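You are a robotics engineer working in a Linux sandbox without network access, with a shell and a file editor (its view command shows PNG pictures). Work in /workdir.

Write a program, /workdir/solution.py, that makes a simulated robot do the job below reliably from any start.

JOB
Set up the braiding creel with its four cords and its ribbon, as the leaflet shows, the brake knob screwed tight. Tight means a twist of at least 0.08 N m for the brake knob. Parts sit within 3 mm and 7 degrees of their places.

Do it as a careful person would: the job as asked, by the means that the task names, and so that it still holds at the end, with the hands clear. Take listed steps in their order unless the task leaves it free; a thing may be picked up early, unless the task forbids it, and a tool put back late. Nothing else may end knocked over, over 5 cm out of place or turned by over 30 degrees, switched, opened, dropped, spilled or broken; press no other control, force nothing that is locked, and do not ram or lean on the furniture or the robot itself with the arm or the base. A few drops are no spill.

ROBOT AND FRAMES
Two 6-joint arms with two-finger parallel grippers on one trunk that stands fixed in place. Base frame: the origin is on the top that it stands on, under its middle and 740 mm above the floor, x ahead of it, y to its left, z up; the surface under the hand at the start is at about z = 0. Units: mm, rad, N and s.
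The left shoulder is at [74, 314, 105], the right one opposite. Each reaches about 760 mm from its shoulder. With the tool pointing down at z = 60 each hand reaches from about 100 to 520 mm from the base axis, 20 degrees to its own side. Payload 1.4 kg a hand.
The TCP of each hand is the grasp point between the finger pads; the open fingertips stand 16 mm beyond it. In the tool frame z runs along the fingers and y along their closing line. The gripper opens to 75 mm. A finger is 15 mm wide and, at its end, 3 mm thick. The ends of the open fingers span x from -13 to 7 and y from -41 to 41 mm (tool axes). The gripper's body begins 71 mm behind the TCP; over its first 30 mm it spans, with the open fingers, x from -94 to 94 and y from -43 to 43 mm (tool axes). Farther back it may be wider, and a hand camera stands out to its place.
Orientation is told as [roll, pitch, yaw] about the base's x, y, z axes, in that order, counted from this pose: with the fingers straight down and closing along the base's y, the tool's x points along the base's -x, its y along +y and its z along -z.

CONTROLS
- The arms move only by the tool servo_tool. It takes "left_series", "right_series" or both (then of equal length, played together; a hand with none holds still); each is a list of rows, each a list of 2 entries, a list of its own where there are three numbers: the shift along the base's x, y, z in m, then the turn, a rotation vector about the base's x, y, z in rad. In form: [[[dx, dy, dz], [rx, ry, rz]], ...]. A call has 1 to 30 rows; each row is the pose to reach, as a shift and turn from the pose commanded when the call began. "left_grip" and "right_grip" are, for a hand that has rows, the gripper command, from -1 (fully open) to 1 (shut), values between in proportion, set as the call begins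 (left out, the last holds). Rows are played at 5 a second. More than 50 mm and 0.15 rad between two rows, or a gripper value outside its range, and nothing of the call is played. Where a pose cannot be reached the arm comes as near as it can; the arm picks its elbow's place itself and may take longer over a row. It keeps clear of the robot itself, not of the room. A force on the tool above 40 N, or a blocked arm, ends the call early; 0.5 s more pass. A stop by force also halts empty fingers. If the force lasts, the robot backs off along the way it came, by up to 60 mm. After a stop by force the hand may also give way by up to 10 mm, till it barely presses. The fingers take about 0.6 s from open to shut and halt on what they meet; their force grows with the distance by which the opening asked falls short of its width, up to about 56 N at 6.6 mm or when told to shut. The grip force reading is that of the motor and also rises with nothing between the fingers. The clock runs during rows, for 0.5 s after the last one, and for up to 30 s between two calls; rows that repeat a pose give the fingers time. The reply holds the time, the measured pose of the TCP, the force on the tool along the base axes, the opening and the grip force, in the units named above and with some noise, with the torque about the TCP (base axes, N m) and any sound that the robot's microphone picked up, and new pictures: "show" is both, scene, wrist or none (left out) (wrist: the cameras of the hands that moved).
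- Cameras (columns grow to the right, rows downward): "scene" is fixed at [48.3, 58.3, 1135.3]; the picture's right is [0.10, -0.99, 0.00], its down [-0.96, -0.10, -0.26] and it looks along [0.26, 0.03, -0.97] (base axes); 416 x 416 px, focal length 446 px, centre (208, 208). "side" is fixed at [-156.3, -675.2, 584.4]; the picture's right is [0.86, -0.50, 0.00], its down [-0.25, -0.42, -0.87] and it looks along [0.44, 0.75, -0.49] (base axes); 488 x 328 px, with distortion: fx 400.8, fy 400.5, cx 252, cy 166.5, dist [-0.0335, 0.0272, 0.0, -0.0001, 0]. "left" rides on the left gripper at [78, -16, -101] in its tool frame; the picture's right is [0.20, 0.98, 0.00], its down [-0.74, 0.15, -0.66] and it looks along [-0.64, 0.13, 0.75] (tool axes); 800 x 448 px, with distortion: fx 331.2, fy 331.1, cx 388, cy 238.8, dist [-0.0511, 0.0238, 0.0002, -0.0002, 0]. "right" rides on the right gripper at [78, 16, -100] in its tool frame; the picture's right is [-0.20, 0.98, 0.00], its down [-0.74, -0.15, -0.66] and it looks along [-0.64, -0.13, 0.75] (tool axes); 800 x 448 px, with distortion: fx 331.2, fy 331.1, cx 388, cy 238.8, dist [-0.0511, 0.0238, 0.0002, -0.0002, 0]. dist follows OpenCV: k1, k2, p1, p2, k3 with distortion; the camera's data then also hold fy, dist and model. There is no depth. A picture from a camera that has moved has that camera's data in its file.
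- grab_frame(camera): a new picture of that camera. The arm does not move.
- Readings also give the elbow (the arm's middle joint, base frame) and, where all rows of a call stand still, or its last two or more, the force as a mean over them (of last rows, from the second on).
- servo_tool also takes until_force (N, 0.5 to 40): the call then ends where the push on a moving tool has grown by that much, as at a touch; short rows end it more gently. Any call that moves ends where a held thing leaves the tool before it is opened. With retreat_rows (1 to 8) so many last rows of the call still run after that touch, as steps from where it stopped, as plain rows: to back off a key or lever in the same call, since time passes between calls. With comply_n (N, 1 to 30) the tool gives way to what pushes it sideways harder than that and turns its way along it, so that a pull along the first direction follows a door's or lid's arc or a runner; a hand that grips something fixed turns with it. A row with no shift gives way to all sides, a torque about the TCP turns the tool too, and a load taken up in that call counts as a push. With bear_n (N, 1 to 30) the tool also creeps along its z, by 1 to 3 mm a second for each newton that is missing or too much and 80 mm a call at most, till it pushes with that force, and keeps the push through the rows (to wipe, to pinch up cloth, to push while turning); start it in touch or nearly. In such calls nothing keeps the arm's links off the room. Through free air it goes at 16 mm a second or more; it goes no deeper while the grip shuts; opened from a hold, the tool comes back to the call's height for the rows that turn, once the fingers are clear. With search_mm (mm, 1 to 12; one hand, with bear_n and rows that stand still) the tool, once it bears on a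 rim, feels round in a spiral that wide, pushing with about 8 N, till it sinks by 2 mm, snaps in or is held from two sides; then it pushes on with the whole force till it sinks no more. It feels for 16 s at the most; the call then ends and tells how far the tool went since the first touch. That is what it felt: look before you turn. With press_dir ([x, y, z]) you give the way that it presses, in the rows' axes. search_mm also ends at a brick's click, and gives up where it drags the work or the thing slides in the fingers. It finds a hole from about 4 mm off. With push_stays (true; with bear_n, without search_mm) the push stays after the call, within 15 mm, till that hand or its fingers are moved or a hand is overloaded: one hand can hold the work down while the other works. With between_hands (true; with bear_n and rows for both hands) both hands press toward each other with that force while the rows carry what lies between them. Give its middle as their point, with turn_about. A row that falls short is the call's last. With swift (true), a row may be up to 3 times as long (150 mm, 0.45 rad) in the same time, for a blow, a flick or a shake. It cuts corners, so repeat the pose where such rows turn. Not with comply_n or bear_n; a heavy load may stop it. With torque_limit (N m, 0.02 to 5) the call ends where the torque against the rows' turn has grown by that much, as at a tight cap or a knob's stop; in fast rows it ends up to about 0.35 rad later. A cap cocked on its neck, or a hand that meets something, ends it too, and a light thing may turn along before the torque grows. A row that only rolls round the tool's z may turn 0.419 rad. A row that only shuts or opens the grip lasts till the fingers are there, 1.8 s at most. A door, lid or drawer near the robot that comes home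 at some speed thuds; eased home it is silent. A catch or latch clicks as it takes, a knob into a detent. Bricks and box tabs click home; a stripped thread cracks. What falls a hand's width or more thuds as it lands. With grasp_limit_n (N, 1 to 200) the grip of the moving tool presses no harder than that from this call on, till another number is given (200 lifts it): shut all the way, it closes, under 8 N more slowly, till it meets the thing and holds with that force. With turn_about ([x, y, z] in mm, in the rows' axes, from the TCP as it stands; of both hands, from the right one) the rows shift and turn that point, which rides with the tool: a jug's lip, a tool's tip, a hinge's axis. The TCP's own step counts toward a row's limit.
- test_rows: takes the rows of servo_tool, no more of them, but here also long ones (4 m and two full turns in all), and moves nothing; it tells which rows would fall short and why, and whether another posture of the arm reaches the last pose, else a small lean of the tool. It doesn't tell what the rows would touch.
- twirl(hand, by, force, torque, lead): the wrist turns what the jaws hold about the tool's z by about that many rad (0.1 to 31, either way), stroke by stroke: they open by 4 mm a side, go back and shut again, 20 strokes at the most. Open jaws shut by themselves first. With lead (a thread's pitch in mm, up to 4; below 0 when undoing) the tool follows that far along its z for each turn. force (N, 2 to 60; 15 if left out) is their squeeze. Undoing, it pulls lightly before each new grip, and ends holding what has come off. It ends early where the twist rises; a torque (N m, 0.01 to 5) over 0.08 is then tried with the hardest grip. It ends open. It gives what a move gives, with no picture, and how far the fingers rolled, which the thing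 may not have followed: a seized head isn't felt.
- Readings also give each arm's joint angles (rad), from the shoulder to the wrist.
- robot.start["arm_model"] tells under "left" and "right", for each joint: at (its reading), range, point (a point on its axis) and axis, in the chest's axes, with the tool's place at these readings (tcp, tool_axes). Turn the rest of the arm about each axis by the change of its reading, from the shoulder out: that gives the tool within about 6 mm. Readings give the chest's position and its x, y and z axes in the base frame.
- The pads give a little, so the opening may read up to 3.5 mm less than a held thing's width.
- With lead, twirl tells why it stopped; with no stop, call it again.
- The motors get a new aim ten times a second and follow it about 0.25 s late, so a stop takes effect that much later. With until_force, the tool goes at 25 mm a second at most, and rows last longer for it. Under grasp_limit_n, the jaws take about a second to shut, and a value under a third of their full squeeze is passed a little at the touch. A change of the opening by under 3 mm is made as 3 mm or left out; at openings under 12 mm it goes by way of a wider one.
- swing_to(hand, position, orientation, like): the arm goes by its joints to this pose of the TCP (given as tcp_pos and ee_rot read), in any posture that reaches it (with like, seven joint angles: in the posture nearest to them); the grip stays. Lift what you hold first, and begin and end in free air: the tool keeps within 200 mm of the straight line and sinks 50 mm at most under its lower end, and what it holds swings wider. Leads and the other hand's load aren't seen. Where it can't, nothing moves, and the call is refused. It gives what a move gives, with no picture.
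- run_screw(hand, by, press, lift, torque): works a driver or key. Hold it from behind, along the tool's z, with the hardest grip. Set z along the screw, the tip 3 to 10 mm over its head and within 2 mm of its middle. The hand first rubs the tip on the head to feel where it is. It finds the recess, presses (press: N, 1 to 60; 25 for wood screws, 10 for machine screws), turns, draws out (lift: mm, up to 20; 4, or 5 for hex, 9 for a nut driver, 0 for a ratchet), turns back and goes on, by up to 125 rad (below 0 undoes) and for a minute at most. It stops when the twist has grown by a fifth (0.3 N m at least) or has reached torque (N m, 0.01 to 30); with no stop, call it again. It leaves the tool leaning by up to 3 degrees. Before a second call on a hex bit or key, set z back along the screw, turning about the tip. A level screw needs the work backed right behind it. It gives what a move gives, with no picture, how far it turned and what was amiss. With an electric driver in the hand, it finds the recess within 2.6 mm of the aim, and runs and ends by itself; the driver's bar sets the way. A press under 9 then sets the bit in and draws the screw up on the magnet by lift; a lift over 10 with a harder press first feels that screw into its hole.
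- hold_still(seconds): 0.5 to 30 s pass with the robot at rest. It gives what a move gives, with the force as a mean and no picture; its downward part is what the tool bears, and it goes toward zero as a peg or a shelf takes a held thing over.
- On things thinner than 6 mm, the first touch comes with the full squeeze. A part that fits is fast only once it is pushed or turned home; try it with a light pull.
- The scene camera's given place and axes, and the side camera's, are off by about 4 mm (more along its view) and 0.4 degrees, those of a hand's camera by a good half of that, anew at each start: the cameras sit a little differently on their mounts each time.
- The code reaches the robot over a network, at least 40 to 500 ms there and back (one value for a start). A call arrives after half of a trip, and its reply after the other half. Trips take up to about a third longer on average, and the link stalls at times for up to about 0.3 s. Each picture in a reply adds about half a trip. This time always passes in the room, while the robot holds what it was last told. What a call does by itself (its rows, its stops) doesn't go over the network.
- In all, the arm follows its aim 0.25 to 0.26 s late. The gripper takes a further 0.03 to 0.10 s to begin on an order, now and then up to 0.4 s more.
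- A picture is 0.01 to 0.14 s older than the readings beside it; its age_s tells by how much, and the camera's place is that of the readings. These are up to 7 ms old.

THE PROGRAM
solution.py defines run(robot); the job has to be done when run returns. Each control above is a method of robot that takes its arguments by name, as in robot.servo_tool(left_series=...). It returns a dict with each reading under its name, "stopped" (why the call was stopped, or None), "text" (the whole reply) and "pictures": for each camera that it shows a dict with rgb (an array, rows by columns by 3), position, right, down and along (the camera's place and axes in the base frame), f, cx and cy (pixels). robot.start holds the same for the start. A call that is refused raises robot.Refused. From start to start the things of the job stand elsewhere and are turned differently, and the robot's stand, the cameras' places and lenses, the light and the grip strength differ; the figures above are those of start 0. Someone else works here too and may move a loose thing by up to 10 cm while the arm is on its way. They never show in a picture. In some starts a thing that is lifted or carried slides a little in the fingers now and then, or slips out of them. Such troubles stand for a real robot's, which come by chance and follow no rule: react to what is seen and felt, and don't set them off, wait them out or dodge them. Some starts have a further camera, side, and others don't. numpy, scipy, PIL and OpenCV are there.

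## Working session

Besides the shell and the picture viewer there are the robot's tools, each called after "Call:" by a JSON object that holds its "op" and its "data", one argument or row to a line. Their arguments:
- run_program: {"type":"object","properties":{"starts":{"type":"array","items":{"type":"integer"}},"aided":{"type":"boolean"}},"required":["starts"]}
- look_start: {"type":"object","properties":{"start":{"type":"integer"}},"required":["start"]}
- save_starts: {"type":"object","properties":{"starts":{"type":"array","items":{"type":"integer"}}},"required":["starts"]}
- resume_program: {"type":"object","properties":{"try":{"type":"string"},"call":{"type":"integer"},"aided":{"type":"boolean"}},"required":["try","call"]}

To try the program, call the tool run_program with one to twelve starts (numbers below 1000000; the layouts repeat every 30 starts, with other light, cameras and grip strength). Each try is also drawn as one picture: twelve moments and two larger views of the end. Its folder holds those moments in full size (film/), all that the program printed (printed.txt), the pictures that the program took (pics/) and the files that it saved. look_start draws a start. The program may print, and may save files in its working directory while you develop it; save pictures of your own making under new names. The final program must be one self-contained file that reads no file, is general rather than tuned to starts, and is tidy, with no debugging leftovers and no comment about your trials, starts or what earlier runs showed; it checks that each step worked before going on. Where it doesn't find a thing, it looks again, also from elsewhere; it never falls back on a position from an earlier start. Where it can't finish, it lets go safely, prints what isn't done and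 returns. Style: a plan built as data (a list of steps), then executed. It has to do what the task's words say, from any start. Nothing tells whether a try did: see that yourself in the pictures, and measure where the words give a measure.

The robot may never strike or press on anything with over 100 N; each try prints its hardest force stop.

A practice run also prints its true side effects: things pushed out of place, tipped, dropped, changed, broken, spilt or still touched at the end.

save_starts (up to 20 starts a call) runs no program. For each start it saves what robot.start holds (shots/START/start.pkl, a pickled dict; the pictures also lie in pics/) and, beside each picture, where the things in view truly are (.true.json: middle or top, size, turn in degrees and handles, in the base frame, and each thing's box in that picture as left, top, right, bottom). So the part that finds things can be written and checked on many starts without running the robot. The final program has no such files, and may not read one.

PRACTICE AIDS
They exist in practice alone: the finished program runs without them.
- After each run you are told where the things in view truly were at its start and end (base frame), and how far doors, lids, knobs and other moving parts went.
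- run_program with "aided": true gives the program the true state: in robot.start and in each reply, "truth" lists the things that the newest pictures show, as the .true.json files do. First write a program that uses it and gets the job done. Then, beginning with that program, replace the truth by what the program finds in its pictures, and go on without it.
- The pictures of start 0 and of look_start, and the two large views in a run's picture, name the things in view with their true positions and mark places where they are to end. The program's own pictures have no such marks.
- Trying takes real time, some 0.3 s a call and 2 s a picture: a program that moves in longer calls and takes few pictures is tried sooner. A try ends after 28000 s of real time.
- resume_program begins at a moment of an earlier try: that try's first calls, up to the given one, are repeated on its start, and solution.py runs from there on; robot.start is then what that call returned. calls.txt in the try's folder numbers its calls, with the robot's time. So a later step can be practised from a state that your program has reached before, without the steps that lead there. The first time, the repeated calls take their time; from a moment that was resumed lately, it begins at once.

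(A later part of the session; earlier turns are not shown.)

```bash
cd /workdir && cat src/a_head.py src/b_*.py src/c_*.py
```

```text
"""Sets up the braiding creel as its leaflet shows.

The arms' readings are a few degrees off, so every fine move is guided by the hand's camera:
edge models of the creel, of the parts and of the fingers are fitted to its pictures.
Lengths are in mm, angles in rad, poses are 4 x 4 matrices in the creel's frame:
its origin is on the table under the middle of the base, x runs along the base, z up.
"""
from collections import Counter
from contextlib import suppress
from copy import copy
from dataclasses import dataclass, replace
from functools import cache
from itertools import accumulate, product

import cv2
import numpy as np
from scipy.spatial import ConvexHull
from scipy.spatial.transform import Rotation

X, Y, Z = np.eye(3)
TOOL_DOWN = np.diag([-1.0, 1.0, -1.0])


class Trouble(Exception):
    """A step did not work out."""


class Stop(Trouble):
    """The robot ended a move early."""


# ---------------------------------------------------------------- poses

def unit(v):
    return v / np.maximum(np.linalg.norm(v, axis=-1, keepdims=True), 1e-9)


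def cross(a, b):
    return a[..., [1, 2, 0]] * b[..., [2, 0, 1]] - a[..., [2, 0, 1]] * b[..., [1, 2, 0]]


def turn(rotvec):
    return cv2.Rodrigues(np.asarray(rotvec, float))[0]


def turn_of(R):
    return Rotation.from_matrix(R).as_rotvec()


def pose(p=(0, 0, 0), R=np.eye(3)):
    T = np.eye(4)
    T[:3, :3], T[:3, 3] = R, p
    return T


def inverse(T):
    return pose(-T[:3, 3] @ T[:3, :3], T[:3, :3].T)


def apply(T, points):
    return np.asarray(points) @ T[:3, :3].T + T[:3, 3]


def nudged(T, twist):
    """T shifted by twist[:3] and turned about its own origin by twist[3:]."""
    return pose(T[:3, 3] + twist[:3], turn(twist[3:]) @ T[:3, :3])


def gap(T, T0):
    """The twist that nudges T0 to T."""
    return np.r_[T[:3, 3] - T0[:3, 3], turn_of(T[:3, :3] @ T0[:3, :3].T)]


def raised(T, height):
    return pose(height * Z) @ T


def stride(T, T0):
    """The size of a move in mm, a turn counting as its arc at 200 mm."""
    return np.linalg.norm(gap(T, T0) * np.repeat([1, 200], 3))


def leaning(heading, tilt):
    """A tool that points down, its fingers leant by tilt toward the heading."""
    return turn(heading * Z) @ turn(-tilt * Y) @ TOOL_DOWN


# ---------------------------------------------------------------- shapes

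def stitches(a, b):
    """Points a millimetre apart from a to b, each followed by the line's direction."""
    n = max(int(np.linalg.norm(b - a)), 1)
    return np.c_[a + np.outer((np.arange(n) + 0.5) / n, b - a), np.tile(unit(b - a), (n, 1))]


class Shape:
    """Convex solids (for hiding and clearance) and the edges that show in a picture."""

    def __init__(self, swell=-0.2):
        self.solids, self.walls, self.creases, self.swell = [], [], np.zeros((0, 6)), swell
        self.low, self.high = np.full(3, np.inf), np.full(3, -np.inf)
        self.middle, self.reach = np.zeros(3), 0.0

    def enclose(self, corners):
        self.low, self.high = np.minimum(self.low, corners.min(axis=0)), np.maximum(self.high, corners.max(axis=0))
        self.middle, self.reach = (self.low + self.high) / 2, np.linalg.norm(self.high - self.low) / 2
        return self

    def hull(self, corners):
        corners = np.array(corners, float)
        self.solids.append((np.unique(ConvexHull(corners).equations.round(5), axis=0), None))
        return self.enclose(corners)

    def block(self, xs, ys, zs):
        return self.hull([(x, y, z) for x in xs for y in ys for z in zs])

    def line(self, *points):
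        points = np.array(points, float)
        self.creases = np.vstack([self.creases, *map(stitches, points[:-1], points[1:])])
        return self

    def frame(self, xs, ys, z):
        (x0, x1), (y0, y1) = xs, ys
        return self.line((x0, y0, z), (x1, y0, z), (x1, y1, z), (x0, y1, z), (x0, y0, z))

    def ring(self, radius, z, at=(0, 0)):
        a = np.linspace(0, 2 * np.pi, int(2 * np.pi * radius), endpoint=False)
        c, s = np.cos(a), np.sin(a)
        ring = np.c_[at[0] + radius * c, at[1] + radius * s, z + 0 * a, -s, c, 0 * a]
        self.creases = np.vstack([self.creases, ring])
        return self

    def drum(self, radius, z0, z1, at=(0, 0), rims=(0, 1), wall=True):
        self.solids.append((np.array([(0, 0, 1, -z1), (0, 0, -1, z0)], float), (np.array(at), radius)))
        self.enclose(np.array([(at[0] - radius, at[1] - radius, z0), (at[0] + radius, at[1] + radius, z1)]))
        if wall:
            self.walls.append((np.array(at, float), radius, z0, z1))
        for end in rims:
            self.ring(radius, (z0, z1)[end], at)
        return self

    def edges(self, eye, angle):
        """Points along the edges, about that angle apart as seen from the eye, and their tangents."""
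        edges = [self.creases]
        for at, radius, z0, z1 in self.walls:
            dx, dy = eye[:2] - at
            half = np.arccos(min(radius / np.hypot(dx, dy), 1))
            for a in np.arctan2(dy, dx) + np.array([-half, half]):
                xy = at + radius * np.array([np.cos(a), np.sin(a)])
                edges.append(stitches(np.r_[xy, z0], np.r_[xy, z1]))
        edges = np.vstack(edges)
        share = np.minimum(1 / (angle * np.linalg.norm(edges[:, :3] - eye, axis=1)), 1)
        edges = edges[np.diff(np.floor(np.cumsum(share)), prepend=0) > 0]
        return edges[:, :3], edges[:, 3:]

    def hides(self, points, eye, swell):
        """Which points lie behind the solids, these being swollen by that much."""
        rays, hidden = unit(eye - points), np.zeros(len(points), bool)
        near = np.linalg.norm(cross(points - self.middle, rays), axis=1) < self.reach + swell + 1
        if not near.any():
            return hidden
        p, d = points[near], rays[near]
        far = np.linalg.norm(eye - p, axis=1)
        for planes, round_ in self.solids:
            rate = d @ planes[:, :3].T + 1e-9
            t = (swell - p @ planes[:, :3].T - planes[:, 3]) / rate
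            enter = np.where(rate < 0, t, 0).max(axis=1)
            leave = np.where(rate > 0, t, far[:, None]).min(axis=1)
            if round_:
                o, a = p[:, :2] - round_[0], (d[:, :2] ** 2).sum(axis=1) + 1e-9
                b = (o * d[:, :2]).sum(axis=1)
                root = np.sqrt(np.maximum(b * b - a * ((o * o).sum(axis=1) - (round_[1] + swell) ** 2), 0))
                enter, leave = np.maximum(enter, (-b - root) / a), np.minimum(leave, (root - b) / a)
            hidden[near] |= leave > enter + 0.01
        return hidden

    def distance(self, points):
        """The distance of each point from the solids (a little short near corners)."""
        least = np.full(len(points), np.inf)
        for planes, round_ in self.solids:
            out = (points @ planes[:, :3].T + planes[:, 3]).max(axis=1)
            if round_:
                side = np.linalg.norm(points[:, :2] - round_[0], axis=1) - round_[1]
                out = np.where((out > 0) & (side > 0), np.hypot(out, side), np.maximum(out, side))
            least = np.minimum(least, out)
        return least


class Body:
    """A shape at a pose."""

    def __init__(self, shape, T):
        self.shape, self.T = shape, T

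    @property
    def p(self):
        return self.T[:3, 3]

    @property
    def axis(self):
        return self.T[:3, 2]

    @property
    def middle(self):
        return apply(self.T, self.shape.middle)

    def hides(self, points, eye, swell):
        back = inverse(self.T)
        return self.shape.hides(apply(back, points), apply(back, eye), swell)

    def distance(self, points):
        return self.shape.distance(apply(inverse(self.T), points))


def clearance(points, bodies, enough=30.0):
    """The least distance from the points to the bodies, as far as it is under enough."""
    for body in bodies:
        local = apply(inverse(body.T), points)
        local = local[((local > body.shape.low - enough) & (local < body.shape.high + enough)).all(axis=1)]
        if len(local):
            enough = min(enough, body.shape.distance(local).min())
    return enough


# ---------------------------------------------------------------- the creel, its parts and the hand

BOARD_TOP, RACK_TOP, HOLDER_TOP, PLATE_TOP, RAIL_TOP = 9.0, 25.3, 22.9, 33.0, 47.0
BOARD, BLUE = ((-160, 160), (-500, 380)), ((-156.5, 156.5), (-496.3, 376.3))
PLATE, RAIL = ((-139.6, 139.6), (-69.7, 69.7)), ((-61.3, 61.3), (-62.6, -41.4))
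RACK, HOLDER = ((20.4, 131), (119.7, 220.4)), ((58.5, 81.7), (-398.7, -271.3))
RACK_HOLES = [(x, y) for x in (40, 110) for y in (140, 200)]
HOLES = [(112, -12), (66, 40), (-66, 40), (-112, -12)]
POST, SLOT = (0, 15), (0, -52)
COMB_STORE = pose((*np.mean(HOLDER, axis=1), BOARD_TOP), turn(np.pi / 2 * Z))


def board_shape():
    """The work board with the spindles' rack and the comb's holder on it."""
    shape = Shape().block(*BOARD, (-20, BOARD_TOP)).frame(*BLUE, BOARD_TOP)
    for sides, top in ((RACK, RACK_TOP), (HOLDER, HOLDER_TOP)):
        shape.block(*sides, (BOARD_TOP, top)).frame(*sides, top)
    shape.frame(*HOLDER, BOARD_TOP + 0.3)
    for at in RACK_HOLES:
        shape.ring(5.4, RACK_TOP, at)
    return shape


def base_shape():
    """The creel's base: a plate with four holes, a slotted rail and a post with a stud."""
    shape = Shape().block(*PLATE, (BOARD_TOP, PLATE_TOP)).frame(*PLATE, PLATE_TOP)
    for at in HOLES:
        shape.ring(5.3, PLATE_TOP, at)
    shape.block(*RAIL, (PLATE_TOP, RAIL_TOP)).frame(*RAIL, RAIL_TOP)
    shape.frame((-55.2, 55.2), (SLOT[1] - 5.8, SLOT[1] + 5.8), RAIL_TOP)
    shape.drum(11.6, PLATE_TOP, 65, POST, rims=(0,)).drum(17.8, 72, 72.8, POST, rims=(1,), wall=False)
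    return shape.drum(4, 73, 111.7, POST, rims=(1,))


def fixtures():
    return [Body(shape, np.eye(4)) for shape in (board_shape(), base_shape())]


def leaflet_shape():
    """The leaflet, which leans back from its foot, and the room behind it."""
    shape = Shape().hull([(x, y, z) for y in (-210, 210) for x, z in ((0, 0), (0, 5), (150, 262), (190, 0))])
    return shape.line((150, -210, 262), (0, -210, 5), (0, 210, 5), (150, 210, 262))


def comb_shape():
    faces, end = (-3.8, 3.8), 54.8
    shape = Shape().block((-end, end), faces, (0, 35)).frame((-end, end), faces, 0.2)
    for side, y in product((-1, 1), faces):
        shape.line((side * end, y, 0.2), (side * end, y, 35), (side * end, 0, 35))
    for tooth in ((7.8, 20.5), (25.5, 37.7), (43, end)):
        for xs in np.outer((-1, 1), tooth):
            shape.block(xs, faces, (35, 53.8)).frame(xs, faces, 53.8)
            for x, y in product(xs, faces):
                shape.line((x, y, 35), (x, y, 53.8))
    return shape


def turned(*drums, bore=None):
    """A round part: each drum is its radius, its two heights, the rims that show and whether its wall does."""
    shape = Shape()
    for radius, z0, z1, rims, wall in drums:
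        shape.drum(radius, z0, z1, rims=rims, wall=wall)
    return shape.ring(bore, shape.high[2]) if bore else shape


@dataclass(eq=False)
class Kind:
    name: str
    count: int
    shape: Shape
    pinches: tuple      # where it may be pinched, the best first: x, z and its width there
    tint: tuple         # lightness, red over green and green over blue, as logarithms, beside the board's
    rests: tuple        # how it may lie other than upright: its tilt in degrees and the height of its middle

    @property
    def reversible(self):
        return self in (RIBBON, DISC, BOBBIN)


RIBBON = Kind("ribbon bobbin", 1, turned((27.9, 0.3, 1, (1,), False), (25.6, 1, 17, (), True),
                                         (27.9, 17, 17.8, (1,), False), bore=4.8),
              ((0, 8, 56),), (-0.5, 1.35, 0.2), ((20, 16), (50, 27), (90, 28)))
DISC = Kind("brake disc", 1, turned((18.8, 1.1, 10.2, (0, 1), True), bore=4.8),
            ((0, 6, 38),), (-1.1, 0.15, 0.14), ((20, 11), (50, 18), (90, 19)))
KNOB = Kind("brake knob", 1, turned((10.8, 0.2, 7, (0,), True), (15.7, 7, 19, (0,), True),
                                    (13.9, 19, 20.7, (1,), False)),
            ((0, 13, 32), (0, 9, 32)), (-0.1, 0.3, 1.0), ((25, 14), (55, 15), (90, 16), (155, 15), (180, 10.5)))
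SPINDLE = Kind("spindle", 4, turned((4.9, 1.5, 16, (0,), True), (11.9, 16, 25.6, (0, 1), True),
                                    (4.9, 25.6, 82.4, (0,), True), (3.9, 82.4, 83.6, (1,), False)),
               ((0, 62, 10), (0, 53, 10), (0, 20, 24), (0, 3, 10)), (0.15, 0.28, 0.45), ((63, 23), (98, 10)))
BOBBIN = Kind("cord bobbin", 4, turned((22, 0.1, 3.3, (0, 1), False), (21.2, 3.3, 45.6, (), True),
                                       (22, 45.6, 49.4, (0, 1), False), bore=6.2),
              ((0, 33, 44),), (0.15, 0.22, 0.35), ((20, 30), (90, 22)))
COMB = Kind("comb", 1, comb_shape(), ((-31, 28, 8), (0, 28, 8)), (0.15, 0.18, 0.25), ())
KINDS = (COMB, RIBBON, KNOB, DISC, BOBBIN, SPINDLE)


class Part(Body):
    def __init__(self, kind, T):
        super().__init__(kind.shape, T)
        self.kind, self.seat, self.flat = kind, None, True


PINCH = np.array([-2.0, 0, 8])      # the middle of the fingertips' pads in the tool frame
FINGER = np.array([(15, -9, 2.5), (-12, -26, 7.5), (-42, -50, 20), (-62, -94, 26), (-72, -94, 26)])  # z, back, thick
MOUNTS = {side: pose((78.2, -16.2 * sign, -101.3), Rotation.from_matrix(
    [[0.203 * sign, -0.739, -0.643], [0.979, 0.153 * sign, 0.133 * sign], [0, -0.657, 0.754]]).as_matrix())
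    for side, sign in (("left", 1), ("right", -1))}


@cache
def hand_shape(width):
    """The fingers at that opening and the gripper's body, in the tool frame."""
    shape = Shape(swell=2.5).block((-94, 6), (-50, 50), (-85, -60))
    for side in (-1, 1):
        for ends in zip(FINGER, FINGER[1:]):
            shape.hull([(x, side * (width / 2 + y), z)
                        for z, back, thick in ends for x in (back, 6.5) for y in (0, thick)])
    return shape


@cache
def hand_points(width):
    """Points all over the fingers, the gripper's body, its motor and its camera."""
    points = []
    for z in np.arange(15, -62, -6.0):
        back, thick = (np.interp(-z, -FINGER[:, 0], FINGER[:, column]) for column in (1, 2))
        points += [(x, side * (width / 2 + y), z) for x in np.linspace(back, 7, int(3 - back / 10))
                   for y in (0, thick) for side in (-1, 1)]
    points += product(np.linspace(-94, 7, 9), np.linspace(-50, 50, 9), [-60])
    points += product((-94, -44, 7), (-50, 0, 50), [-90])
    points += product((-78, -44, -10), (-32, 0, 32), (-130, -170, -210))
    points += product((70, 86, 102), (-36, -18, 0, 18, 36), (-88, -125))
    points += product((25, 40, 55), (-16, 0, 16), [-115])
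    return np.array(points, float)


def finger_edges(width):
    shape = Shape()
    for side in (-1, 1):
        for line in ([(6.4, 2.4, 14.1), (7.9, 5.4, -9.2)], [(7.9, 5.4, -12.2), (8.7, 20.2, -50)],
                     [(6.4, 2.4, 14.1), (6.4, 0, 14.1), (-5.5, 0, 14.4), (-25.5, 0, -12), (-40.3, 0, -35)]):
            shape.line(*[(x, side * (width / 2 + y), z) for x, y, z in line])
    return shape
```

```bash
cd /workdir && cat src/d_view.py src/e_search.py
```

```text
# ---------------------------------------------------------------- pictures and edge fitting

def blurred(image, sigma):
    return cv2.GaussianBlur(image, (0, 0), sigma)


def sample(image, uv):
    """Bilinear lookup of an array of pixel positions."""
    flat = np.asarray(uv, np.float32).reshape(-1, 2)
    padded = np.pad(flat, ((0, 512 - len(flat) % 512), (0, 0))).reshape(-1, 512, 2)
    got = cv2.remap(image, padded, None, cv2.INTER_LINEAR, borderMode=cv2.BORDER_CONSTANT)
    return got.reshape(-1, *image.shape[2:])[:len(flat)].reshape(*uv.shape[:-1], *image.shape[2:])


class View:
    """A picture with its camera's pose T, and the hand that rides with that camera."""

    def __init__(self, picture):
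        axes = np.array([picture["right"], picture["down"], picture["along"]]).T
        self.T = pose(picture["position"], Rotation.from_matrix(axes).as_matrix())
        self.focal = np.array([picture["f"], picture.get("fy", picture["f"])])
        self.centre = np.array([picture["cx"], picture["cy"]]) - 0.5
        self.dist = np.array(picture.get("dist", np.zeros(5)), float)
        self.size = np.array(picture["rgb"].shape[1::-1])
        self.riders, self.placed = [], False
        self.rgb = rgb = blurred(picture["rgb"].astype(np.float32), 0.8)
        r, g, b = cv2.split(rgb)
        colours = cv2.merge([(r + g + b) / 3, r - b, g - (r + b) / 2])
        self.slopes = np.dstack([cv2.Sobel(colours, -1, *d, scale=1 / 8) for d in ((1, 0), (0, 1))])
        self.slopes /= blurred(rgb.max(axis=2), 4)[..., None] + 25
        r, g, b = cv2.split(np.log(rgb + 10))
        self.tints = cv2.merge([(r + g + b) / 3, r - g, g - b])

    @property
    def p(self):
        return self.T[:3, 3]

    def project(self, points):
        v = (points - self.p) @ self.T[:3, :3]
        xy = np.clip(v[..., :2] / np.maximum(v[..., 2:], 1), -3, 3)
        x, y = xy[..., :1], xy[..., 1:]
        k1, k2, p1, p2, k3 = self.dist
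        r2 = x * x + y * y
        bent = xy * (1 + r2 * (k1 + r2 * (k2 + r2 * k3)) + 2 * p1 * y + 2 * p2 * x) + r2 * [p2, p1]
        return bent * self.focal + self.centre

    def rays(self, uv):
        """The directions of these pixels in the camera's frame."""
        xy = cv2.undistortPoints(((uv - self.centre) / self.focal)[:, None], np.eye(3), self.dist)[:, 0]
        return unit(np.c_[xy, np.ones(len(xy))])

    def inside(self, uv, border=3):
        return ((uv > border) & (uv < self.size - 1 - border)).all(axis=-1)

    def sees(self, points, others, own=None):
        """Which points are in the picture and behind none of the bodies, nor behind the hand."""
        seen = self.inside(self.project(points))
        covers = [(b, -0.2 if b is own else b.shape.swell) for b in others]
        covers += [(Body(shape, self.T @ T), shape.swell) for shape, T in self.riders]
        for body, swell in covers:
            if seen.any():
                seen[seen] = ~body.hides(points[seen], self.p, swell)
        return seen

    def outline(self, body, others=(), pixels=4.0):
        """The body's visible edge points, their pixels and the edges' normals in the picture."""
        points, tangents = body.shape.edges(apply(inverse(body.T), self.p), pixels / self.focal[0])
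        points, tangents = apply(body.T, points), tangents @ body.T[:3, :3].T
        seen = self.sees(points, [body] + [b for b in others if b is not body], body)
        points, uv = points[seen], self.project(points[seen])
        along = unit(self.project(points + 0.2 * tangents[seen]) - uv)
        return points, uv, along[:, ::-1] * [1, -1]

    def strength(self, uv, normals):
        """How strongly the colour changes across the normals rather than along the edges."""
        g = sample(self.slopes, uv)
        nx, ny = normals[..., :1], normals[..., 1:]
        across = np.linalg.norm(g[..., :3] * nx + g[..., 3:] * ny, axis=-1)
        along = np.linalg.norm(g[..., :3] * ny - g[..., 3:] * nx, axis=-1)
        return np.maximum(across - 0.7 * along, 0)

    def crossings(self, uv, normals, span):
        """The edges met within span pixels along each normal: their offsets and weights."""
        steps = np.arange(-span, span + 0.1, 0.5)
        s = self.strength(uv[:, None] + steps[:, None] * normals[:, None], normals[:, None])
        left, mid, right = s[:, :-2], s[:, 1:-1], s[:, 2:]
        offsets = steps[1:-1] + 0.25 * (right - left) / np.maximum(2 * mid - left - right, 1e-6)
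        weights = np.where((mid > left) & (mid >= right), mid ** 2 / (mid ** 2 + 0.03 ** 2), 0)
        weights *= np.sqrt(mid / (mid.max(axis=1, keepdims=True) + 1e-6))
        best = np.argsort(-weights, axis=1)[:, :5]
        return np.take_along_axis(offsets, best, 1), np.take_along_axis(weights, best, 1)

    def support(self, bodies, others):
        """How many of the bodies' visible edge points the picture bears out, and how many there are."""
        borne = count = 0
        for body in bodies:
            _, uv, normals = self.outline(body, others)
            if len(uv):
                offsets, weights = self.crossings(uv, normals, 3)
                borne, count = borne + (weights * (np.abs(offsets) < 1.5)).max(axis=1).sum(), count + len(uv)
        return np.array([borne, count])

    def share(self, body, others):
        """The share of a body's visible edges that the picture bears out."""
        borne, count = self.support([body], others)
        return borne / (count + 5)


def firmness(mm, rad):
    """The information matrix of a pose that is known to these standard deviations."""
    return np.diag(1 / np.r_[np.broadcast_to(mm, 3), np.broadcast_to(rad, 3)] ** 2)


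def fit(pairs, free, others=(), blurs=(6, 3, 1.5, 0.8), guesses=()):
    """Moves the free views and bodies until the edges of each (view, body) pair lie on the picture's.

    free maps each of them to the firmness of its present pose; guesses may pair some of them
    with another pose to search from. Returns their covariances.
    """
    slot = {m: slice(6 * i, 6 * i + 6) for i, m in enumerate(free)}
    start = {m: m.T for m in free}
    prior = np.zeros((6 * len(free),) * 2)
    for m in free:
        prior[slot[m], slot[m]] = free[m]
    for m, T in guesses:
        m.T = T
    normal = prior
    for blur in blurs:
        rows, offsets, weights = [], [], []
        for view, body in pairs:
            points, uv, normals = view.outline(body, others)
            if len(points) == 0:
                continue
            pull = np.stack([((view.project(points + 0.1 * e) - uv) * normals).sum(axis=1) / 0.1
                             for e in (X, Y, Z)], axis=1)
            row = np.zeros((len(points), len(prior)))
            for m, sign in ((body, 1), (view, -1)):
                if m in free:
                    row[:, slot[m]] = sign * np.c_[pull, cross(points - m.p, pull)]
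            found = view.crossings(uv, normals, np.ceil(2.5 * blur + 1))
            rows.append(row), offsets.append(found[0]), weights.append(found[1])
        if not rows:
            break
        rows, offsets, weights = np.vstack(rows), np.vstack(offsets), np.vstack(weights)
        moved = np.concatenate([gap(m.T, start[m]) for m in free])
        step = np.zeros(len(prior))
        for _ in range(8):
            like = weights * np.exp(-0.5 * ((offsets - (rows @ step)[:, None]) / blur) ** 2)
            like /= (like.sum(axis=1, keepdims=True) + 0.15) * (blur + 0.4) ** 2
            normal = prior + rows.T @ (rows * like.sum(axis=1)[:, None])
            step = np.linalg.solve(normal, rows.T @ (like * offsets).sum(axis=1) - prior @ moved)
        for m in free:
            m.T = nudged(m.T, step[slot[m]])
    spread = np.linalg.inv(normal)
    return {m: spread[slot[m], slot[m]] for m in free}


def match_board(view, spread, seed=0):
    """The camera pose, within that covariance of the view's, that best explains the board's blue."""
    eye, cell, origin = view.p, 4.0, (100, 165)
    face = np.zeros((300, 200), np.float32)

    def paint(xs, ys, heights, value):
        corners = np.array([(x, y, z) for x in xs for y in ys for z in heights], float)
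        flat = eye[:2] + (corners - eye)[:, :2] * ((BOARD_TOP - eye[2]) / (corners[:, 2:] - eye[2]))
        cv2.fillConvexPoly(face, cv2.convexHull((flat / cell + origin).round().astype(np.int32)), value)

    paint(*BLUE, [BOARD_TOP], 1)
    paint(*PLATE, [BOARD_TOP, PLATE_TOP], 0)
    paint(*RACK, [BOARD_TOP, RACK_TOP], 0)
    step = view.size[0] // 80
    uv = np.mgrid[4:view.size[0] - 4:step, 4:view.size[1] - 4:step].reshape(2, -1).T.astype(float)
    rays = view.rays(uv)
    clear = view.sees(apply(view.T, 160 * rays), [])
    rays = rays[clear].astype(np.float32)
    blue = -sample(cv2.blur(view.tints, (step, step)), uv[clear])[:, 1:].sum(axis=1)
    blue = np.tanh((blue - np.mean(np.percentile(blue, (25, 93)))) / 0.2)
    root, rng = np.linalg.cholesky(spread), np.random.default_rng(seed)
    mean, scatter = np.zeros(6), 2 * np.eye(6)
    for blur in np.geomspace(8, 1.2, 18):
        pattern = blurred(face, blur) - blurred(face, 8 + 2 * blur)
        draws = rng.multivariate_normal(mean, scatter, 200)
        cameras = np.array([nudged(view.T, root @ d) for d in draws], np.float32)
        ways, eyes = rays @ cameras[:, :3, :3].transpose(0, 2, 1), cameras[:, None, :3, 3]
        hits = eyes[..., :2] + ways[..., :2] * (BOARD_TOP - eyes[..., 2:]) / np.minimum(ways[..., 2:], -1e-3)
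        expected = sample(pattern, hits / cell + origin)
        scores = (expected * blue).sum(axis=1) / (np.linalg.norm(expected, axis=1) + 1)
        best = draws[np.argsort(0.002 * scores.max() * (draws ** 2).sum(axis=1) - scores)[:25]]
        scatter = 0.3 * scatter + 0.7 * (best - mean).T @ (best - mean) / len(best)
        mean = best.mean(axis=0)
    return nudged(view.T, root @ mean)


# ---------------------------------------------------------------- searching pictures for parts

TABLE = ((-230, 240), (-570, 500))
RESTING = firmness((5, 5, 0.2), (0.002, 0.002, 0.05))


def ground(xy):
    """The height of what a loose part would rest on at these places."""
    height = np.zeros(len(xy))
    for sides, top in ((BOARD, BOARD_TOP), (RACK, RACK_TOP), (PLATE, PLATE_TOP)):
        low, high = np.transpose(sides)
        height[((xy > low) & (xy < high)).all(axis=1)] = top
    return height


def flipped(kind, T):
    """The pose with the part's ends exchanged."""
    return T @ pose(2 * kind.shape.middle, turn(np.pi * X))


def apart(kind, T, other):
    """How far apart the ends of a part are at two poses."""
    ends = kind.shape.middle + np.outer((-0.5, 0.5), (X if kind is COMB else Z) * (kind.shape.high - kind.shape.low))
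    a, b = apply(T, ends), apply(other, ends)
    return min(np.abs(a - b).max(), np.abs(a - b[::-1]).max() if kind.reversible or kind is COMB else np.inf)


def lying(kind, xy, azimuth):
    """The pose of a round part on its side, its thickest place over xy."""
    way, radius = np.array([np.cos(azimuth), np.sin(azimuth)]), kind.shape.high[0]
    under, under_tip = ground(np.array([xy, xy + 57 * way]))
    thickest, slope = (25, (under + radius - under_tip - 4.9) / 57.5) if kind is SPINDLE else (kind.shape.middle[2], 0)
    return pose((*xy, under + radius), turn(azimuth * Z) @ turn((np.pi / 2 + slope) * Y)) @ pose(-thickest * Z)


def resting_poses(part):
    """The poses near the part's own in which it stands or lies flat on something."""
    kind, xy = part.kind, part.middle[:2]
    if abs(part.axis[2]) < 0.6 and kind is not COMB:
        xy = apply(part.T, 25 * Z)[:2] if kind is SPINDLE else xy
        poses = [lying(kind, xy, np.arctan2(part.axis[1], part.axis[0]))]
        if kind is SPINDLE:
            return poses
    else:
        poses = []
    heights = {ground(xy[None])[0]} | {z for z in (0, BOARD_TOP) if abs(part.p[2] - z) < 4}
    poses += [pose((*xy, z), turn(np.arctan2(part.T[1, 0], part.T[0, 0]) * Z)) for z in heights]
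    return poses + [flipped(KNOB, T) for T in poses if kind is KNOB]


@cache
def templates(kind):
    """For each 10 degrees from its axis, points and tangents of the edges that show of a part, about its middle."""
    shape, found = kind.shape, []
    for angle in np.radians(np.arange(0, 181, 10)):
        eye = shape.middle + 350 * np.array([0.001, np.sin(angle), np.cos(angle)])
        points, tangents = shape.edges(eye, 0.002)
        length = np.linalg.norm(cross(tangents, unit(eye - points)), axis=1)
        length *= ~shape.hides(points, eye, -0.2) & ((kind is not COMB) | (points[:, 2] > 34))
        picks = np.searchsorted(np.cumsum(length), (np.arange(40) + 0.5) / 40 * length.sum())
        found.append(np.vstack([points[picks] - shape.middle, tangents[picks]]))
    return np.array(found, np.float32)


def core(kind):
    """Points well inside a part, about its middle."""
    if kind is SPINDLE:
        return np.outer((-25, -10, 10, 25), Z)
    if kind is COMB:
        return np.outer((-49, -14, 14, 49), X) + 10 * Z
    return 0.6 * kind.shape.high[0] * np.array([X, Y, -X, -Y])


class Search:
    """Rates many poses of a part at once by those edges and colours that nothing known explains."""

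    def __init__(self, views, known):
        self.views, self.known, self.grain, self.open = views, [], {}, {}
        for view in views:
            gx, gy = view.slopes[..., :3], view.slopes[..., 3:]
            grain = np.dstack([(gx * gx - gy * gy).sum(axis=2), 2 * (gx * gy).sum(axis=2)])
            self.grain[view] = grain / (blurred((view.slopes ** 2).sum(axis=2), 2.5)[..., None] + 0.015 ** 2)
            uv = np.mgrid[2:view.size[0]:4, 2:view.size[1]:4].T.astype(float)
            clear = view.sees(apply(view.T, 160 * view.rays(uv.reshape(-1, 2))), []).reshape(uv.shape[:2])
            self.open[view] = cv2.resize(clear.astype(np.float32), tuple(view.size))
        for body in known:
            self.explain(body)

    def explain(self, body):
        self.known.append(body)
        for view, mask in self.open.items():
            uv = view.outline(body, self.known, 1.5)[1].round().astype(np.int32)
            for spot in uv.tolist():
                cv2.circle(mask, spot, 2, 0, -1)
            if isinstance(body, Part) and len(uv) > 2:
                cv2.fillConvexPoly(mask, cv2.convexHull(uv), 0)

    def layers(self, kind, blur):
        """For each view an image of how well the colours suit the kind and one of the edges, each with its mask."""
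        tint, layers = np.array(kind.tint, np.float32), []
        spread = np.r_[0.7, 0.09 + 0.15 * tint[1:]].astype(np.float32)
        for view, mask in self.open.items():
            like = np.exp(-0.5 * (((view.tints - tint) / spread) ** 2).sum(axis=2))
            edges = blurred(self.grain[view] * mask[..., None], blur) * (0.3 + 0.3 * blur)
            layers.append((view, np.dstack([like * mask, mask]), np.dstack([edges, mask])))
        return layers

    @staticmethod
    def rate(kind, layers, middles, frames):
        """A mark from 0 to about 1 for each place of the part's middle; a frame's rows are the part's axes."""
        total, weight = np.zeros(len(middles)), np.full(len(middles), 0.5)
        for view, likeness, edges in layers:
            centre = view.project(middles)
            seen = np.flatnonzero(view.inside(centre))
            way, R = view.p - middles[seen], frames[seen]
            R[:, 0] = unit(R[:, 0] * (way * R[:, 1]).sum(axis=1)[:, None] if kind is COMB else cross(way, R[:, 2]))
            R[:, 1] = cross(R[:, 2], R[:, 0])
            angles = np.degrees(np.arccos(np.clip((unit(way) * R[:, 2]).sum(axis=1), -1, 1)))
            centre = centre[seen, None].astype(np.float32)
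            to_pixels = (view.project(middles[seen, None] + R) - centre).astype(np.float32)
            colour = sample(likeness, centre + core(kind) @ to_pixels).sum(axis=1)
            marks = templates(kind)[(angles / 10).round().astype(int)] @ to_pixels
            got, u, v = sample(edges, centre + marks[:, :40]), marks[:, 40:, 0], marks[:, 40:, 1]
            agreement = (got[..., 0] * (v * v - u * u) - got[..., 1] * 2 * u * v) / (u * u + v * v + 1e-6)
            worth = np.minimum(view.focal[0] / np.linalg.norm(way, axis=1), 1) ** 2
            total[seen] += worth * agreement.mean(axis=1) * (colour[:, 0] + 0.05) / (colour[:, 1] + 0.15)
            weight[seen] += worth * got[..., 2].mean(axis=1)
        return total / weight

    def scan(self, kind, area):
        """The best few of a grid of resting poses, as middles and frames."""
        xy = np.mgrid[slice(*area[0], 5.0), slice(*area[1], 5.0)].reshape(2, -1).T
        layers, found, kept = self.layers(kind, 2.5), [], []
        for tilt, height in ((0, kind.shape.middle[2]), *kind.rests):
            places = np.c_[xy, ground(xy) + height]
            if kind is SPINDLE and tilt == 0:
                places = np.vstack([places, np.c_[RACK_HOLES + HOLES, [52] * 4 + [59] * 4]])
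            sums = sum(sample(blurred(likeness, 1.5), view.project(places)) for view, likeness, _ in layers)
            places = places[sums[:, 0] > 0.3 * sums[:, 1] + 0.1]
            step = 15 if kind is COMB else 360 if tilt % 180 == 0 else 15 if kind is SPINDLE else 45
            for azimuth in np.radians(np.arange(0, 180 if kind is COMB else 360, step)):
                R = (turn(azimuth * Z) @ turn(np.radians(tilt) * X)).T
                marks = self.rate(kind, layers, places, np.tile(R, (len(places), 1, 1)))
                found += [(marks[i], places[i], R) for i in np.argsort(-marks)[:200]]
        for _, place, R in sorted(found, key=lambda f: -f[0]):
            if len(kept) < 60 and all(np.linalg.norm(place - p) + 15 * np.linalg.norm(R - Q) > 14 for p, Q in kept):
                kept.append((place, R))
        return kept

    def candidates(self, kind, area):
        """The likeliest poses of such a part within the area, the best first."""
        kept, rng = self.scan(kind, area), np.random.default_rng(0)
        if not kept:
            return []
        middles, frames = map(np.array, zip(*kept))
        for blur in (2.5, 1.2):
            layers = self.layers(kind, blur)
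            for size in blur * np.geomspace(1.2, 0.4, 5):
                steps = np.vstack([np.zeros(6), size * rng.normal(size=(29, 6))])
                places = middles + steps[:, None, :3]
                turns = frames @ Rotation.from_rotvec(steps[:, 3:] / kind.shape.reach).as_matrix()[:, None]
                marks = self.rate(kind, layers, places.reshape(-1, 3), turns.reshape(-1, 3, 3)).reshape(30, -1)
                marks -= places[..., 2] < np.abs(turns[..., 2, 2]) * kind.shape.middle[2]
                best = marks.argmax(axis=0), np.arange(len(middles))
                middles, frames, marks = places[best], turns[best], marks[best]
        return [pose(middles[i], frames[i].T) @ pose(-kind.shape.middle) for i in np.argsort(-marks) if marks[i] > 0.06]

    def credit(self, part):
        """The share of the part's edges that the views bear out; none where it would be inside something."""
        borne, count = sum(view.support([part], self.known) for view in self.views)
        return borne / (count + 20) * (clearance(apply(part.T, core(part.kind) + part.shape.middle), self.known) > 1)

    def fitted(self, kind, T, firm):
        part = Part(kind, T)
        fit([(view, part) for view in self.views], {part: firm}, self.known, (3, 2, 1.2, 0.8))
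        return part

    def sunk(self, part):
        """How far the part would reach into the table or into something known."""
        points = apply(part.T, part.shape.creases[::3, :3])
        return -min(clearance(points, self.known, 0), points[:, 2].min())

    def settled(self, kind, T):
        """The part near T: resting flat, unless another pose fits clearly better."""
        free = self.fitted(kind, T, firmness(4, 0.15))
        options = [free] + [self.fitted(kind, T, RESTING) for T in resting_poses(free)]
        doubts = [0.08 + 0.15 * (free.axis[2] > 0.975) + 0.03 * max(self.sunk(free) - 3, 0)] + [0] * len(options)
        part = options[np.argmax([self.credit(p) - d - 0.05 * (p.axis[2] < 0.9) for p, d in zip(options, doubts)])]
        part.flat = part is not free
        if part.axis[2] < -0.1 and kind.reversible:
            part.T = flipped(kind, part.T)
        return part

    def leads(self, kind, count, area=TABLE, likely=()):
        """That many finds that may be such a part, and those at the likely poses, the best first."""
        leads = [self.fitted(kind, T, firmness((1, 1, 3), 0.01)) for T in likely]
        tried = [lead.T for lead in leads if self.credit(lead) > 0.55]
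        for T in self.candidates(kind, area):
            if len(tried) < count and all(apart(kind, T, other) > 15 for other in tried):
                tried.append(T)
                leads.append(self.settled(kind, T))
        return sorted(leads, key=self.credit, reverse=True)
```

```bash
cd /workdir && cat src/f_arm.py src/g_bench.py
```

```text
# ---------------------------------------------------------------- arms

JOINTS = [0, 1, 3, 4, 5, 6]     # the six of the seven listed joints that move
OFFSET, FLEX, PLAY, STAND, TIP, STRAY = (slice(i, i + 6) for i in range(0, 36, 6))
STRAY_SIZE = np.repeat([0.7, 0.002], 3)
FIRST_SPREAD = np.diag(np.r_[[0.045] * 6, [0.015] * 6, [0.0015] * 6, 18, 12, 6, [0.015] * 3,
                             [2] * 3, [0.005] * 3, STRAY_SIZE] ** 2)
FRICTION = np.array([[4, 3, 12, 9, 11, 13], [0, 11, 0, 14, 8, 0]]) / 1000       # plain, and for each unit of lever
DROOP = np.array([[0, 3, -3, 0, 0, 0], [0, -5, 0, -16, -21, -25]]) / 1000
PEDESTAL = Shape().drum(48, 0, 170)


def shifted(lever):
    """Maps a twist about one point to the same twist about a point that far from it."""
    M = np.eye(6)
    M[:3, 3:] = cross(np.eye(3), lever).T
    return M


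class Linkage:
    """An arm's geometry, with a Kalman filter over the ways in which its readings are off."""

    def __init__(self, start, side, stand):
        """stand is the pose of the robot's base frame."""
        model, chest = start["arm_model"][side], stand @ pose(start["chest position"])
        self.zero, self.range = np.array(model["at"])[JOINTS], np.array(model["range"])[JOINTS]
        self.axes = unit(np.array(model["axis"])[JOINTS]) @ chest[:3, :3].T
        self.pivots = apply(chest, model["point"])[JOINTS]
        self.flange = chest @ pose(model["tcp"], Rotation.from_matrix(np.transpose(model["tool_axes"])).as_matrix())
        self.stand = stand
        self.screws = np.zeros((6, 4, 4))
        self.screws[:, :3, :3] = cross(np.eye(3), self.axes[:, None])
        self.screws[:, :3, 3] = cross(self.pivots, self.axes)
        self.errors = np.zeros(36)
        self.errors[PLAY] = -0.001
        self.spread = FIRST_SPREAD.copy()

    def chain(self, q):
        """The nominal tool pose at these joint angles, its Jacobian and the joints' places."""
        a = (q - self.zero)[:, None, None]
        frames = np.array(list(accumulate(
            np.eye(4) + np.sin(a) * self.screws + (1 - np.cos(a)) * self.screws @ self.screws, np.matmul)))
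        T = frames[-1] @ self.flange
        axes = (frames[:, :3, :3] @ self.axes[..., None])[..., 0]
        pivots = (frames[:, :3, :3] @ self.pivots[..., None])[..., 0] + frames[:, :3, 3]
        return T, np.hstack([cross(axes, T[:3, 3] - pivots), axes]).T, pivots

    def angles(self, T, q):
        """The joint angles near q for a nominal tool pose, or None."""
        scale = np.repeat([1, 200], 3)
        for _ in range(25):
            now, jacobian, _ = self.chain(q)
            miss, jacobian = gap(T, now) * scale, jacobian * scale[:, None]
            if np.abs(miss).max() < 0.01:
                return q
            step = np.linalg.solve(jacobian.T @ jacobian + 4 * np.eye(6), jacobian.T @ miss)
            q = q + step * min(1, 0.5 / np.abs(step).max())
        return None

    def heading(self, p):
        """The direction from the shoulder to a point."""
        return np.arctan2(p[1] - self.pivots[0, 1], p[0] - self.pivots[0, 0])

    def levers(self, q):
        return -self.chain(q)[1][2] / 300

    def bias(self, q, lean):
        """How far the links lie from the motors' readings, having last moved the way of lean."""
        return self.errors[OFFSET] + self.errors[FLEX] * self.levers(q) + self.errors[PLAY] * lean

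    def ends(self):
        """The errors of the shoulder's place and of the tool's on the wrist."""
        shoulder = pose(self.pivots[1])
        return nudged(shoulder, self.errors[STAND]) @ inverse(shoulder), nudged(np.eye(4), self.errors[TIP])

    def tool_at(self, q):
        """The true tool pose at these true joint angles."""
        stand, tip = self.ends()
        return nudged(stand @ self.chain(q)[0] @ tip, self.errors[STRAY])

    def solve(self, T, q=None, margin=0.04):
        """The true joint angles for a true tool pose, or None where it is out of reach."""
        stand, tip = self.ends()
        if q is None:
            swing = self.heading(T[:3, 3]) - self.heading(self.pivots[3])
            roll = (np.arctan2(-T[0, 1], T[1, 1]) - self.heading(T[:3, 3]) + np.pi) % (2 * np.pi) - np.pi
            q = np.array([self.zero[0] + swing * self.axes[0, 2], 0.4, 1.3, 1.1, np.pi / 2, -roll * self.axes[0, 2]])
        q = self.angles(inverse(stand) @ nudged(T, -self.errors[STRAY]) @ inverse(tip), q)
        return q if q is not None and self.leeway(q) > margin else None

    def posture(self, heading, shoulder, elbow, roll):
        """Joint angles with the wrist bent far down; the heading counts outward from straight ahead."""
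        q = np.array([-heading, shoulder, elbow, 1.47, np.pi / 2, roll])
        return q + self.bias(q, 0) * (0, 0, 0, 1, 0, 0)

    def leeway(self, q):
        """How far the nearest joint is from its limit."""
        read = q - self.bias(q, 0)
        return min((read - self.range[:, 0]).min(), (self.range[:, 1] - read).min())

    def own_room(self, q, width):
        """How far the hand is from the arm's own pedestal, going by the readings as the robot does."""
        points = apply(self.chain(q - self.bias(q, 0))[0], hand_points(width))
        return clearance(points, [Body(PEDESTAL, pose(self.pivots[0] * (1, 1, 0)))])

    def sensitivity(self, q, lean, point):
        """How the errors shift and turn a point that rides with the tool."""
        T, jacobian, _ = self.chain(q)
        return shifted(point - T[:3, 3]) @ np.hstack([
            jacobian, jacobian * self.levers(q), jacobian * lean, shifted(T[:3, 3] - self.pivots[1]),
            np.kron(np.eye(2), T[:3, :3]), np.eye(6)])

    def travelled(self, distance):
        """The error that the model leaves unexplained changes along the way."""
        keep = np.ones(36)
        keep[STRAY] = np.exp(-distance / 150)
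        self.errors *= keep
        self.spread *= np.outer(keep, keep)
        self.spread[STRAY, STRAY] += np.diag((1 - keep[STRAY] ** 2) * STRAY_SIZE ** 2)

    def learn(self, H, expected, twist, left):
        """Takes in that a pose of covariance expected was found off by twist, with covariance left."""
        gain = self.spread @ H.T @ np.linalg.inv(expected)
        self.errors += gain @ twist
        self.spread -= gain @ (expected - left) @ gain.T


class Arm(Linkage):
    """Moves an arm along true joint angles, leading each joint by what its friction holds back."""

    def __init__(self, robot, side, stand):
        super().__init__(robot.start, side, stand)
        self.robot, self.side = robot, side
        self.lean = np.zeros(6)
        self.trim = np.zeros((2, 6))
        self.held, self.grasp, self.stopped = None, np.eye(4), True
        self.take(robot.start)
        self.aim = self.read
        self.mount = self.find_mount(View(robot.start["pictures"][side]))

    def find_mount(self, view):
        """The camera's pose on the hand, from where the fingers show in its picture."""
        view.T, fingers = MOUNTS[self.side], Body(finger_edges(self.width), np.eye(4))
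        fit([(view, fingers)], {view: firmness(2.5, 0.004)}, blurs=(8, 5, 3, 2, 1))
        return view.T

    def take(self, reply):
        self.reply, self.width = reply, reply[self.side + "_width"]
        R = Rotation.from_euler("xyz", reply[self.side + "_ee_rot"]).as_matrix() @ TOOL_DOWN
        rough = np.array(reply[self.side + "_joint angles"])[JOINTS]
        self.read = self.angles(self.stand @ pose(reply[self.side + "_tcp_pos"], R), rough)
        return reply

    @property
    def q(self):
        return self.read + self.bias(self.read + self.bias(self.read, self.lean), self.lean)

    @property
    def tool(self):
        return self.tool_at(self.q)

    def told(self, aim):
        """The tool pose that the robot is told for these aims of its motors."""
        return inverse(self.stand) @ self.chain(aim)[0]

    def settle_aim(self):
        """Tells the robot its present pose outright, since rows count from what it was last told."""
        aim = self.read + self.lag(self.q, np.zeros(6))
        T = self.told(aim)
        rpy = Rotation.from_matrix(T[:3, :3] @ TOOL_DOWN).as_euler("xyz")
        self.take(self.robot.swing_to(hand=self.side, position=T[:3, 3].tolist(), orientation=rpy.tolist(),
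                                      like=list(self.reply[self.side + "_joint angles"])))
        self.aim, self.stopped = aim, False

    def send(self, aims, width=None, **options):
        """Plays the motors' aims as rows."""
        steps = [self.aim]
        for aim in aims:
            size = np.linalg.norm(gap(self.told(aim), self.told(steps[-1])).reshape(2, 3), axis=1)
            steps += list(np.linspace(steps[-1], aim, int(max(size / (45, 0.13))) + 2)[1:])
        poses = [self.told(aim) for aim in steps]
        if width is not None:
            options[self.side + "_grip"] = 1 - width / 37.5
        for first in range(0, len(poses) - 1, 30):
            twists = [gap(T, poses[first]) for T in poses[first + 1:first + 31]]
            options[self.side + "_series"] = [[(t[:3] / 1000).tolist(), t[3:].tolist()] for t in twists]
            reply = self.take(self.robot.servo_tool(**options))
            if reason := reply["stopped"] or ("out of reach" in reply["text"] and "it fell short"):
                self.aim, self.stopped = self.read, True
                raise Stop(f"the {self.side} arm was stopped: {reason}")
        self.aim = steps[-1]

    def lag(self, q, push):
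        """How far each motor's aim has to lead it when pushed that way (-1, 0 or 1)."""
        levers = self.levers(q)
        return (DROOP[0] + DROOP[1] * levers + push * (FRICTION[0] + FRICTION[1] * np.abs(levers))
                + (self.trim[0] * (1 - push) + self.trim[1] * (1 + push)) / 2)

    def follow(self, path, free=True, **options):
        """Goes through these joint angles; in free air it also learns the joints' lag."""
        before, aims = self.tool, []
        last, run = self.q, np.zeros(6)
        for q in path:
            step = np.where(np.abs(q - last) > 0.001, q - last, 0)
            run, last = np.where(run * step < 0, 0, run) + step, last + step
            self.lean = np.where(run, np.sign(run), self.lean)
            aims.append(q - self.bias(q, self.lean) + self.lag(q, np.sign(run)))
        self.send(aims + aims[-1:], **options)
        surprise = self.aim - self.read - self.lag(last, np.sign(run))
        for j in np.flatnonzero(free * np.abs(run) > 0.002):
            self.trim[int(run[j] > 0), j] += 0.4 * np.clip(surprise[j], -0.008, 0.008)
        self.travelled(stride(self.tool, before))

    def reachable(self, poses):
        """Joint angles for these tool poses in turn, as far as they are in reach."""
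        path = [self.q]
        for T in poses:
            if (q := self.solve(T, path[-1], margin=0.02)) is None:
                break
            path.append(q)
        return path[1:]

    def line(self, goal, step):
        """Tool poses along the straight way to the goal."""
        start = self.tool
        shares = np.linspace(0, 1, int(stride(goal, start) / step) + 2)[1:]
        return [nudged(start, share * gap(goal, start)) for share in shares]

    def trace(self, poses, least=1.0, **options):
        """Takes the tool through these poses, of which at least that share has to be in reach."""
        path = self.reachable(poses)
        if len(path) < least * len(poses):
            raise Trouble(f"the {self.side} arm cannot reach there")
        self.follow(path, **options)

    def go(self, goal, step=30, **options):
        self.trace(self.line(goal, step), **options)

    def grip(self, width, **options):
        """Opens or shuts the fingers, the arm at rest."""
        self.send([self.aim] * 5, width=width, **options)

    def picture(self):
        """A new view of the hand's camera, posed as the filter expects it."""
        self.send([self.aim], show="wrist")
        view = View(self.reply["pictures"][self.side])
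        view.T = self.tool @ self.mount
        view.riders = [(hand_shape(round(self.width)), inverse(self.mount))]
        return view


# ---------------------------------------------------------------- what is where

BLUE_SPOTS = np.array(list(product(range(-145, 150, 20), range(-490, 370, 20), [BOARD_TOP])))
CLOSE = (6, 4, 2.5, 1.5, 1, 0.7)


class Bench:
    """The fixtures, the leaflet and the parts as last seen."""

    def __init__(self, picture, seats):
        """Finds the robot's own stand from a fixed camera's picture of the board."""
        self.fixtures, self.seats, self.parts, self.blues, self.setbacks = fixtures(), seats, [], {}, Counter()
        self.leaflet = Body(leaflet_shape(), pose((BOARD[0][1] + 15, np.mean(BOARD[1]), 0)))
        view = View(picture)
        given, options = view.T, []
        for seed in range(4):
            view.T = pose((-350, -130, 0)) @ given
            spread = np.linalg.inv(firmness((70, 70, 1), (0.001, 0.001, 0.1)))
            T = match_board(view, spread, seed) @ inverse(given)
            stand = pose(T[:3, 3] * (1, 1, 0), turn(turn_of(T[:3, :3]) * Z))
            self.scene = stand @ given
            options.append((self.overview(picture).support(self.fixtures, self.fixtures)[0], stand, self.scene))
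        _, self.stand, self.scene = max(options, key=lambda option: option[0])

    @property
    def bodies(self):
        return [*self.fixtures, self.leaflet, *self.parts]

    def loose(self, kind=None):
        return [part for part in self.parts if not part.seat and kind in (None, part.kind)]

    def empty(self, seats):
        return [seat for seat in seats if all(part.seat is not seat for part in self.parts)]

    def missing(self, kind):
        return kind.count - sum(part.kind is kind for part in self.parts)

    def balance(self, view, camera):
        """Counts the view's tints from the board's blue."""
        spots = BLUE_SPOTS[view.sees(BLUE_SPOTS, self.bodies)]
        if view.placed and len(spots) > 150:
            self.blues[camera] = np.median(sample(view.tints, view.project(spots)), axis=0)
        view.tints -= self.blues.get(camera, 0)

    def overview(self, picture):
        """The fixed camera's view, fitted to the board and the base."""
        view = View(picture)
        view.T, view.placed = self.scene, True
        fit([(view, b) for b in self.fixtures], {view: firmness((6, 6, 5), 0.007)}, self.bodies, (4, 3, 2, 1, 0.7))
        self.scene = view.T
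        self.balance(view, "scene")
        return view

    def look(self, arm):
        """Takes a picture with the hand's camera and learns from it where the hand truly is."""
        view = arm.picture()
        start, H = view.T, arm.sensitivity(arm.q, arm.lean, view.p)
        marks, options = self.fixtures + [p for p in self.parts if p.seat and p.kind is SPINDLE], []
        if arm.held:
            arm.held.T = arm.tool @ arm.grasp
        for seed, more in enumerate((0, 0, 0.002, 0.02, 0.02, 0.2, 0.2)):
            view.T, spread = start, arm.spread + more * FIRST_SPREAD
            expected = H @ spread @ H.T + np.linalg.inv(firmness(0.25, 0.0008))
            doubt = view.focal[0] * np.sqrt(np.diag(expected) @ np.repeat([200.0 ** -2, 1], 3) / 3)
            guesses = [(view, match_board(view, expected, seed))] if doubt > 8 else []
            blurs = np.geomspace(np.clip(1.5 * doubt, 2, 6) + 2 * (seed > 0), 0.7, 6)
            left = fit([(view, b) for b in marks], {view: np.linalg.inv(expected)}, self.bodies, blurs, guesses)[view]
            borne, count = view.support(marks, self.bodies)
            options.append((borne - 0.5 * count - 60 * (doubt > 8) - 30 * (more > 0), view.T, spread, expected, left))
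            if borne > 0.72 * count or count < 120:
                break
        merit, view.T, spread, expected, left = max(options, key=lambda option: option[0])
        if merit > 0:
            arm.spread, view.placed = spread, True
            arm.learn(H, expected, gap(view.T, start), left)
        else:
            view.T = start
        self.balance(view, arm.side)
        if arm.held:
            arm.held.T = view.T @ inverse(arm.mount) @ arm.grasp
        return view

    def locate(self, part, view, firm, blurs=CLOSE, guesses=()):
        """Fits a part to the view; returns the share of its edges that are borne out."""
        fit([(view, part)], {part: firm}, self.bodies, blurs, guesses)
        return view.share(part, self.bodies)

    def relocate(self, part, view, expected, ways):
        """Fits a part in several ways, each a handicap, a firmness and blurs; keeps the best and returns its share."""
        guess, options = part.T, []
        for handicap, firm, blurs in ways:
            part.T = expected
            options.append((self.locate(part, view, firm, blurs, [(part, guess)]) - handicap, part.T))
        share, part.T = max(options, key=lambda option: option[0])
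        return share

    def find_leaflet(self, views):
        options = []
        for y in np.arange(-200, 60, 25):
            leaflet = Body(self.leaflet.shape, pose((BOARD[0][1] + 28, y, 0)))
            fit([(view, leaflet) for view in views], {leaflet: firmness((15, 15, 0.5), (0.002, 0.002, 0.04))},
                self.fixtures, (12, 8, 5, 3, 1.5))
            options.append((sum(view.support([leaflet], self.fixtures)[0] for view in views), leaflet))
        self.leaflet = max(options, key=lambda option: option[0])[1]

    def follow_base(self, views):
        """Finds the base anew in case it was pushed; its seats and the fitted parts go with it."""
        (board, base), firm = self.fixtures, firmness((15, 15, 0.05), (0.0005, 0.0005, 0.08))
        for shift in sorted(product(range(-90, 91, 30), range(-90, 91, 30), [0]), key=np.linalg.norm):
            twin = Body(base.shape, pose(shift) @ base.T)
            fit([(view, twin) for view in views], {twin: firm}, [board], (14, 10, 6, 4, 2.5, 1.5, 1, 0.7))
            borne, count = sum(view.support([twin], [board]) for view in views)
            if borne > 0.55 * count:
                twist = gap(twin.T, base.T) * (1, 1, 0, 0, 0, 1)
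                move = nudged(base.T, twist) @ inverse(base.T)
                for thing in [base, *self.seats, *self.parts] if stride(twin.T, base.T) > 1.2 else []:
                    thing.T = move @ thing.T
                return

    def room(self, points, but=None):
        """How far the points are from what is fast and from what could be knocked over."""
        fast = self.fixtures + [p for p in self.parts if p.seat and p is not but]
        loose = [p for p in self.loose() if p is not but] + [self.leaflet]
        return min(clearance(points, fast), points[:, 2].min()), clearance(points, loose)
```

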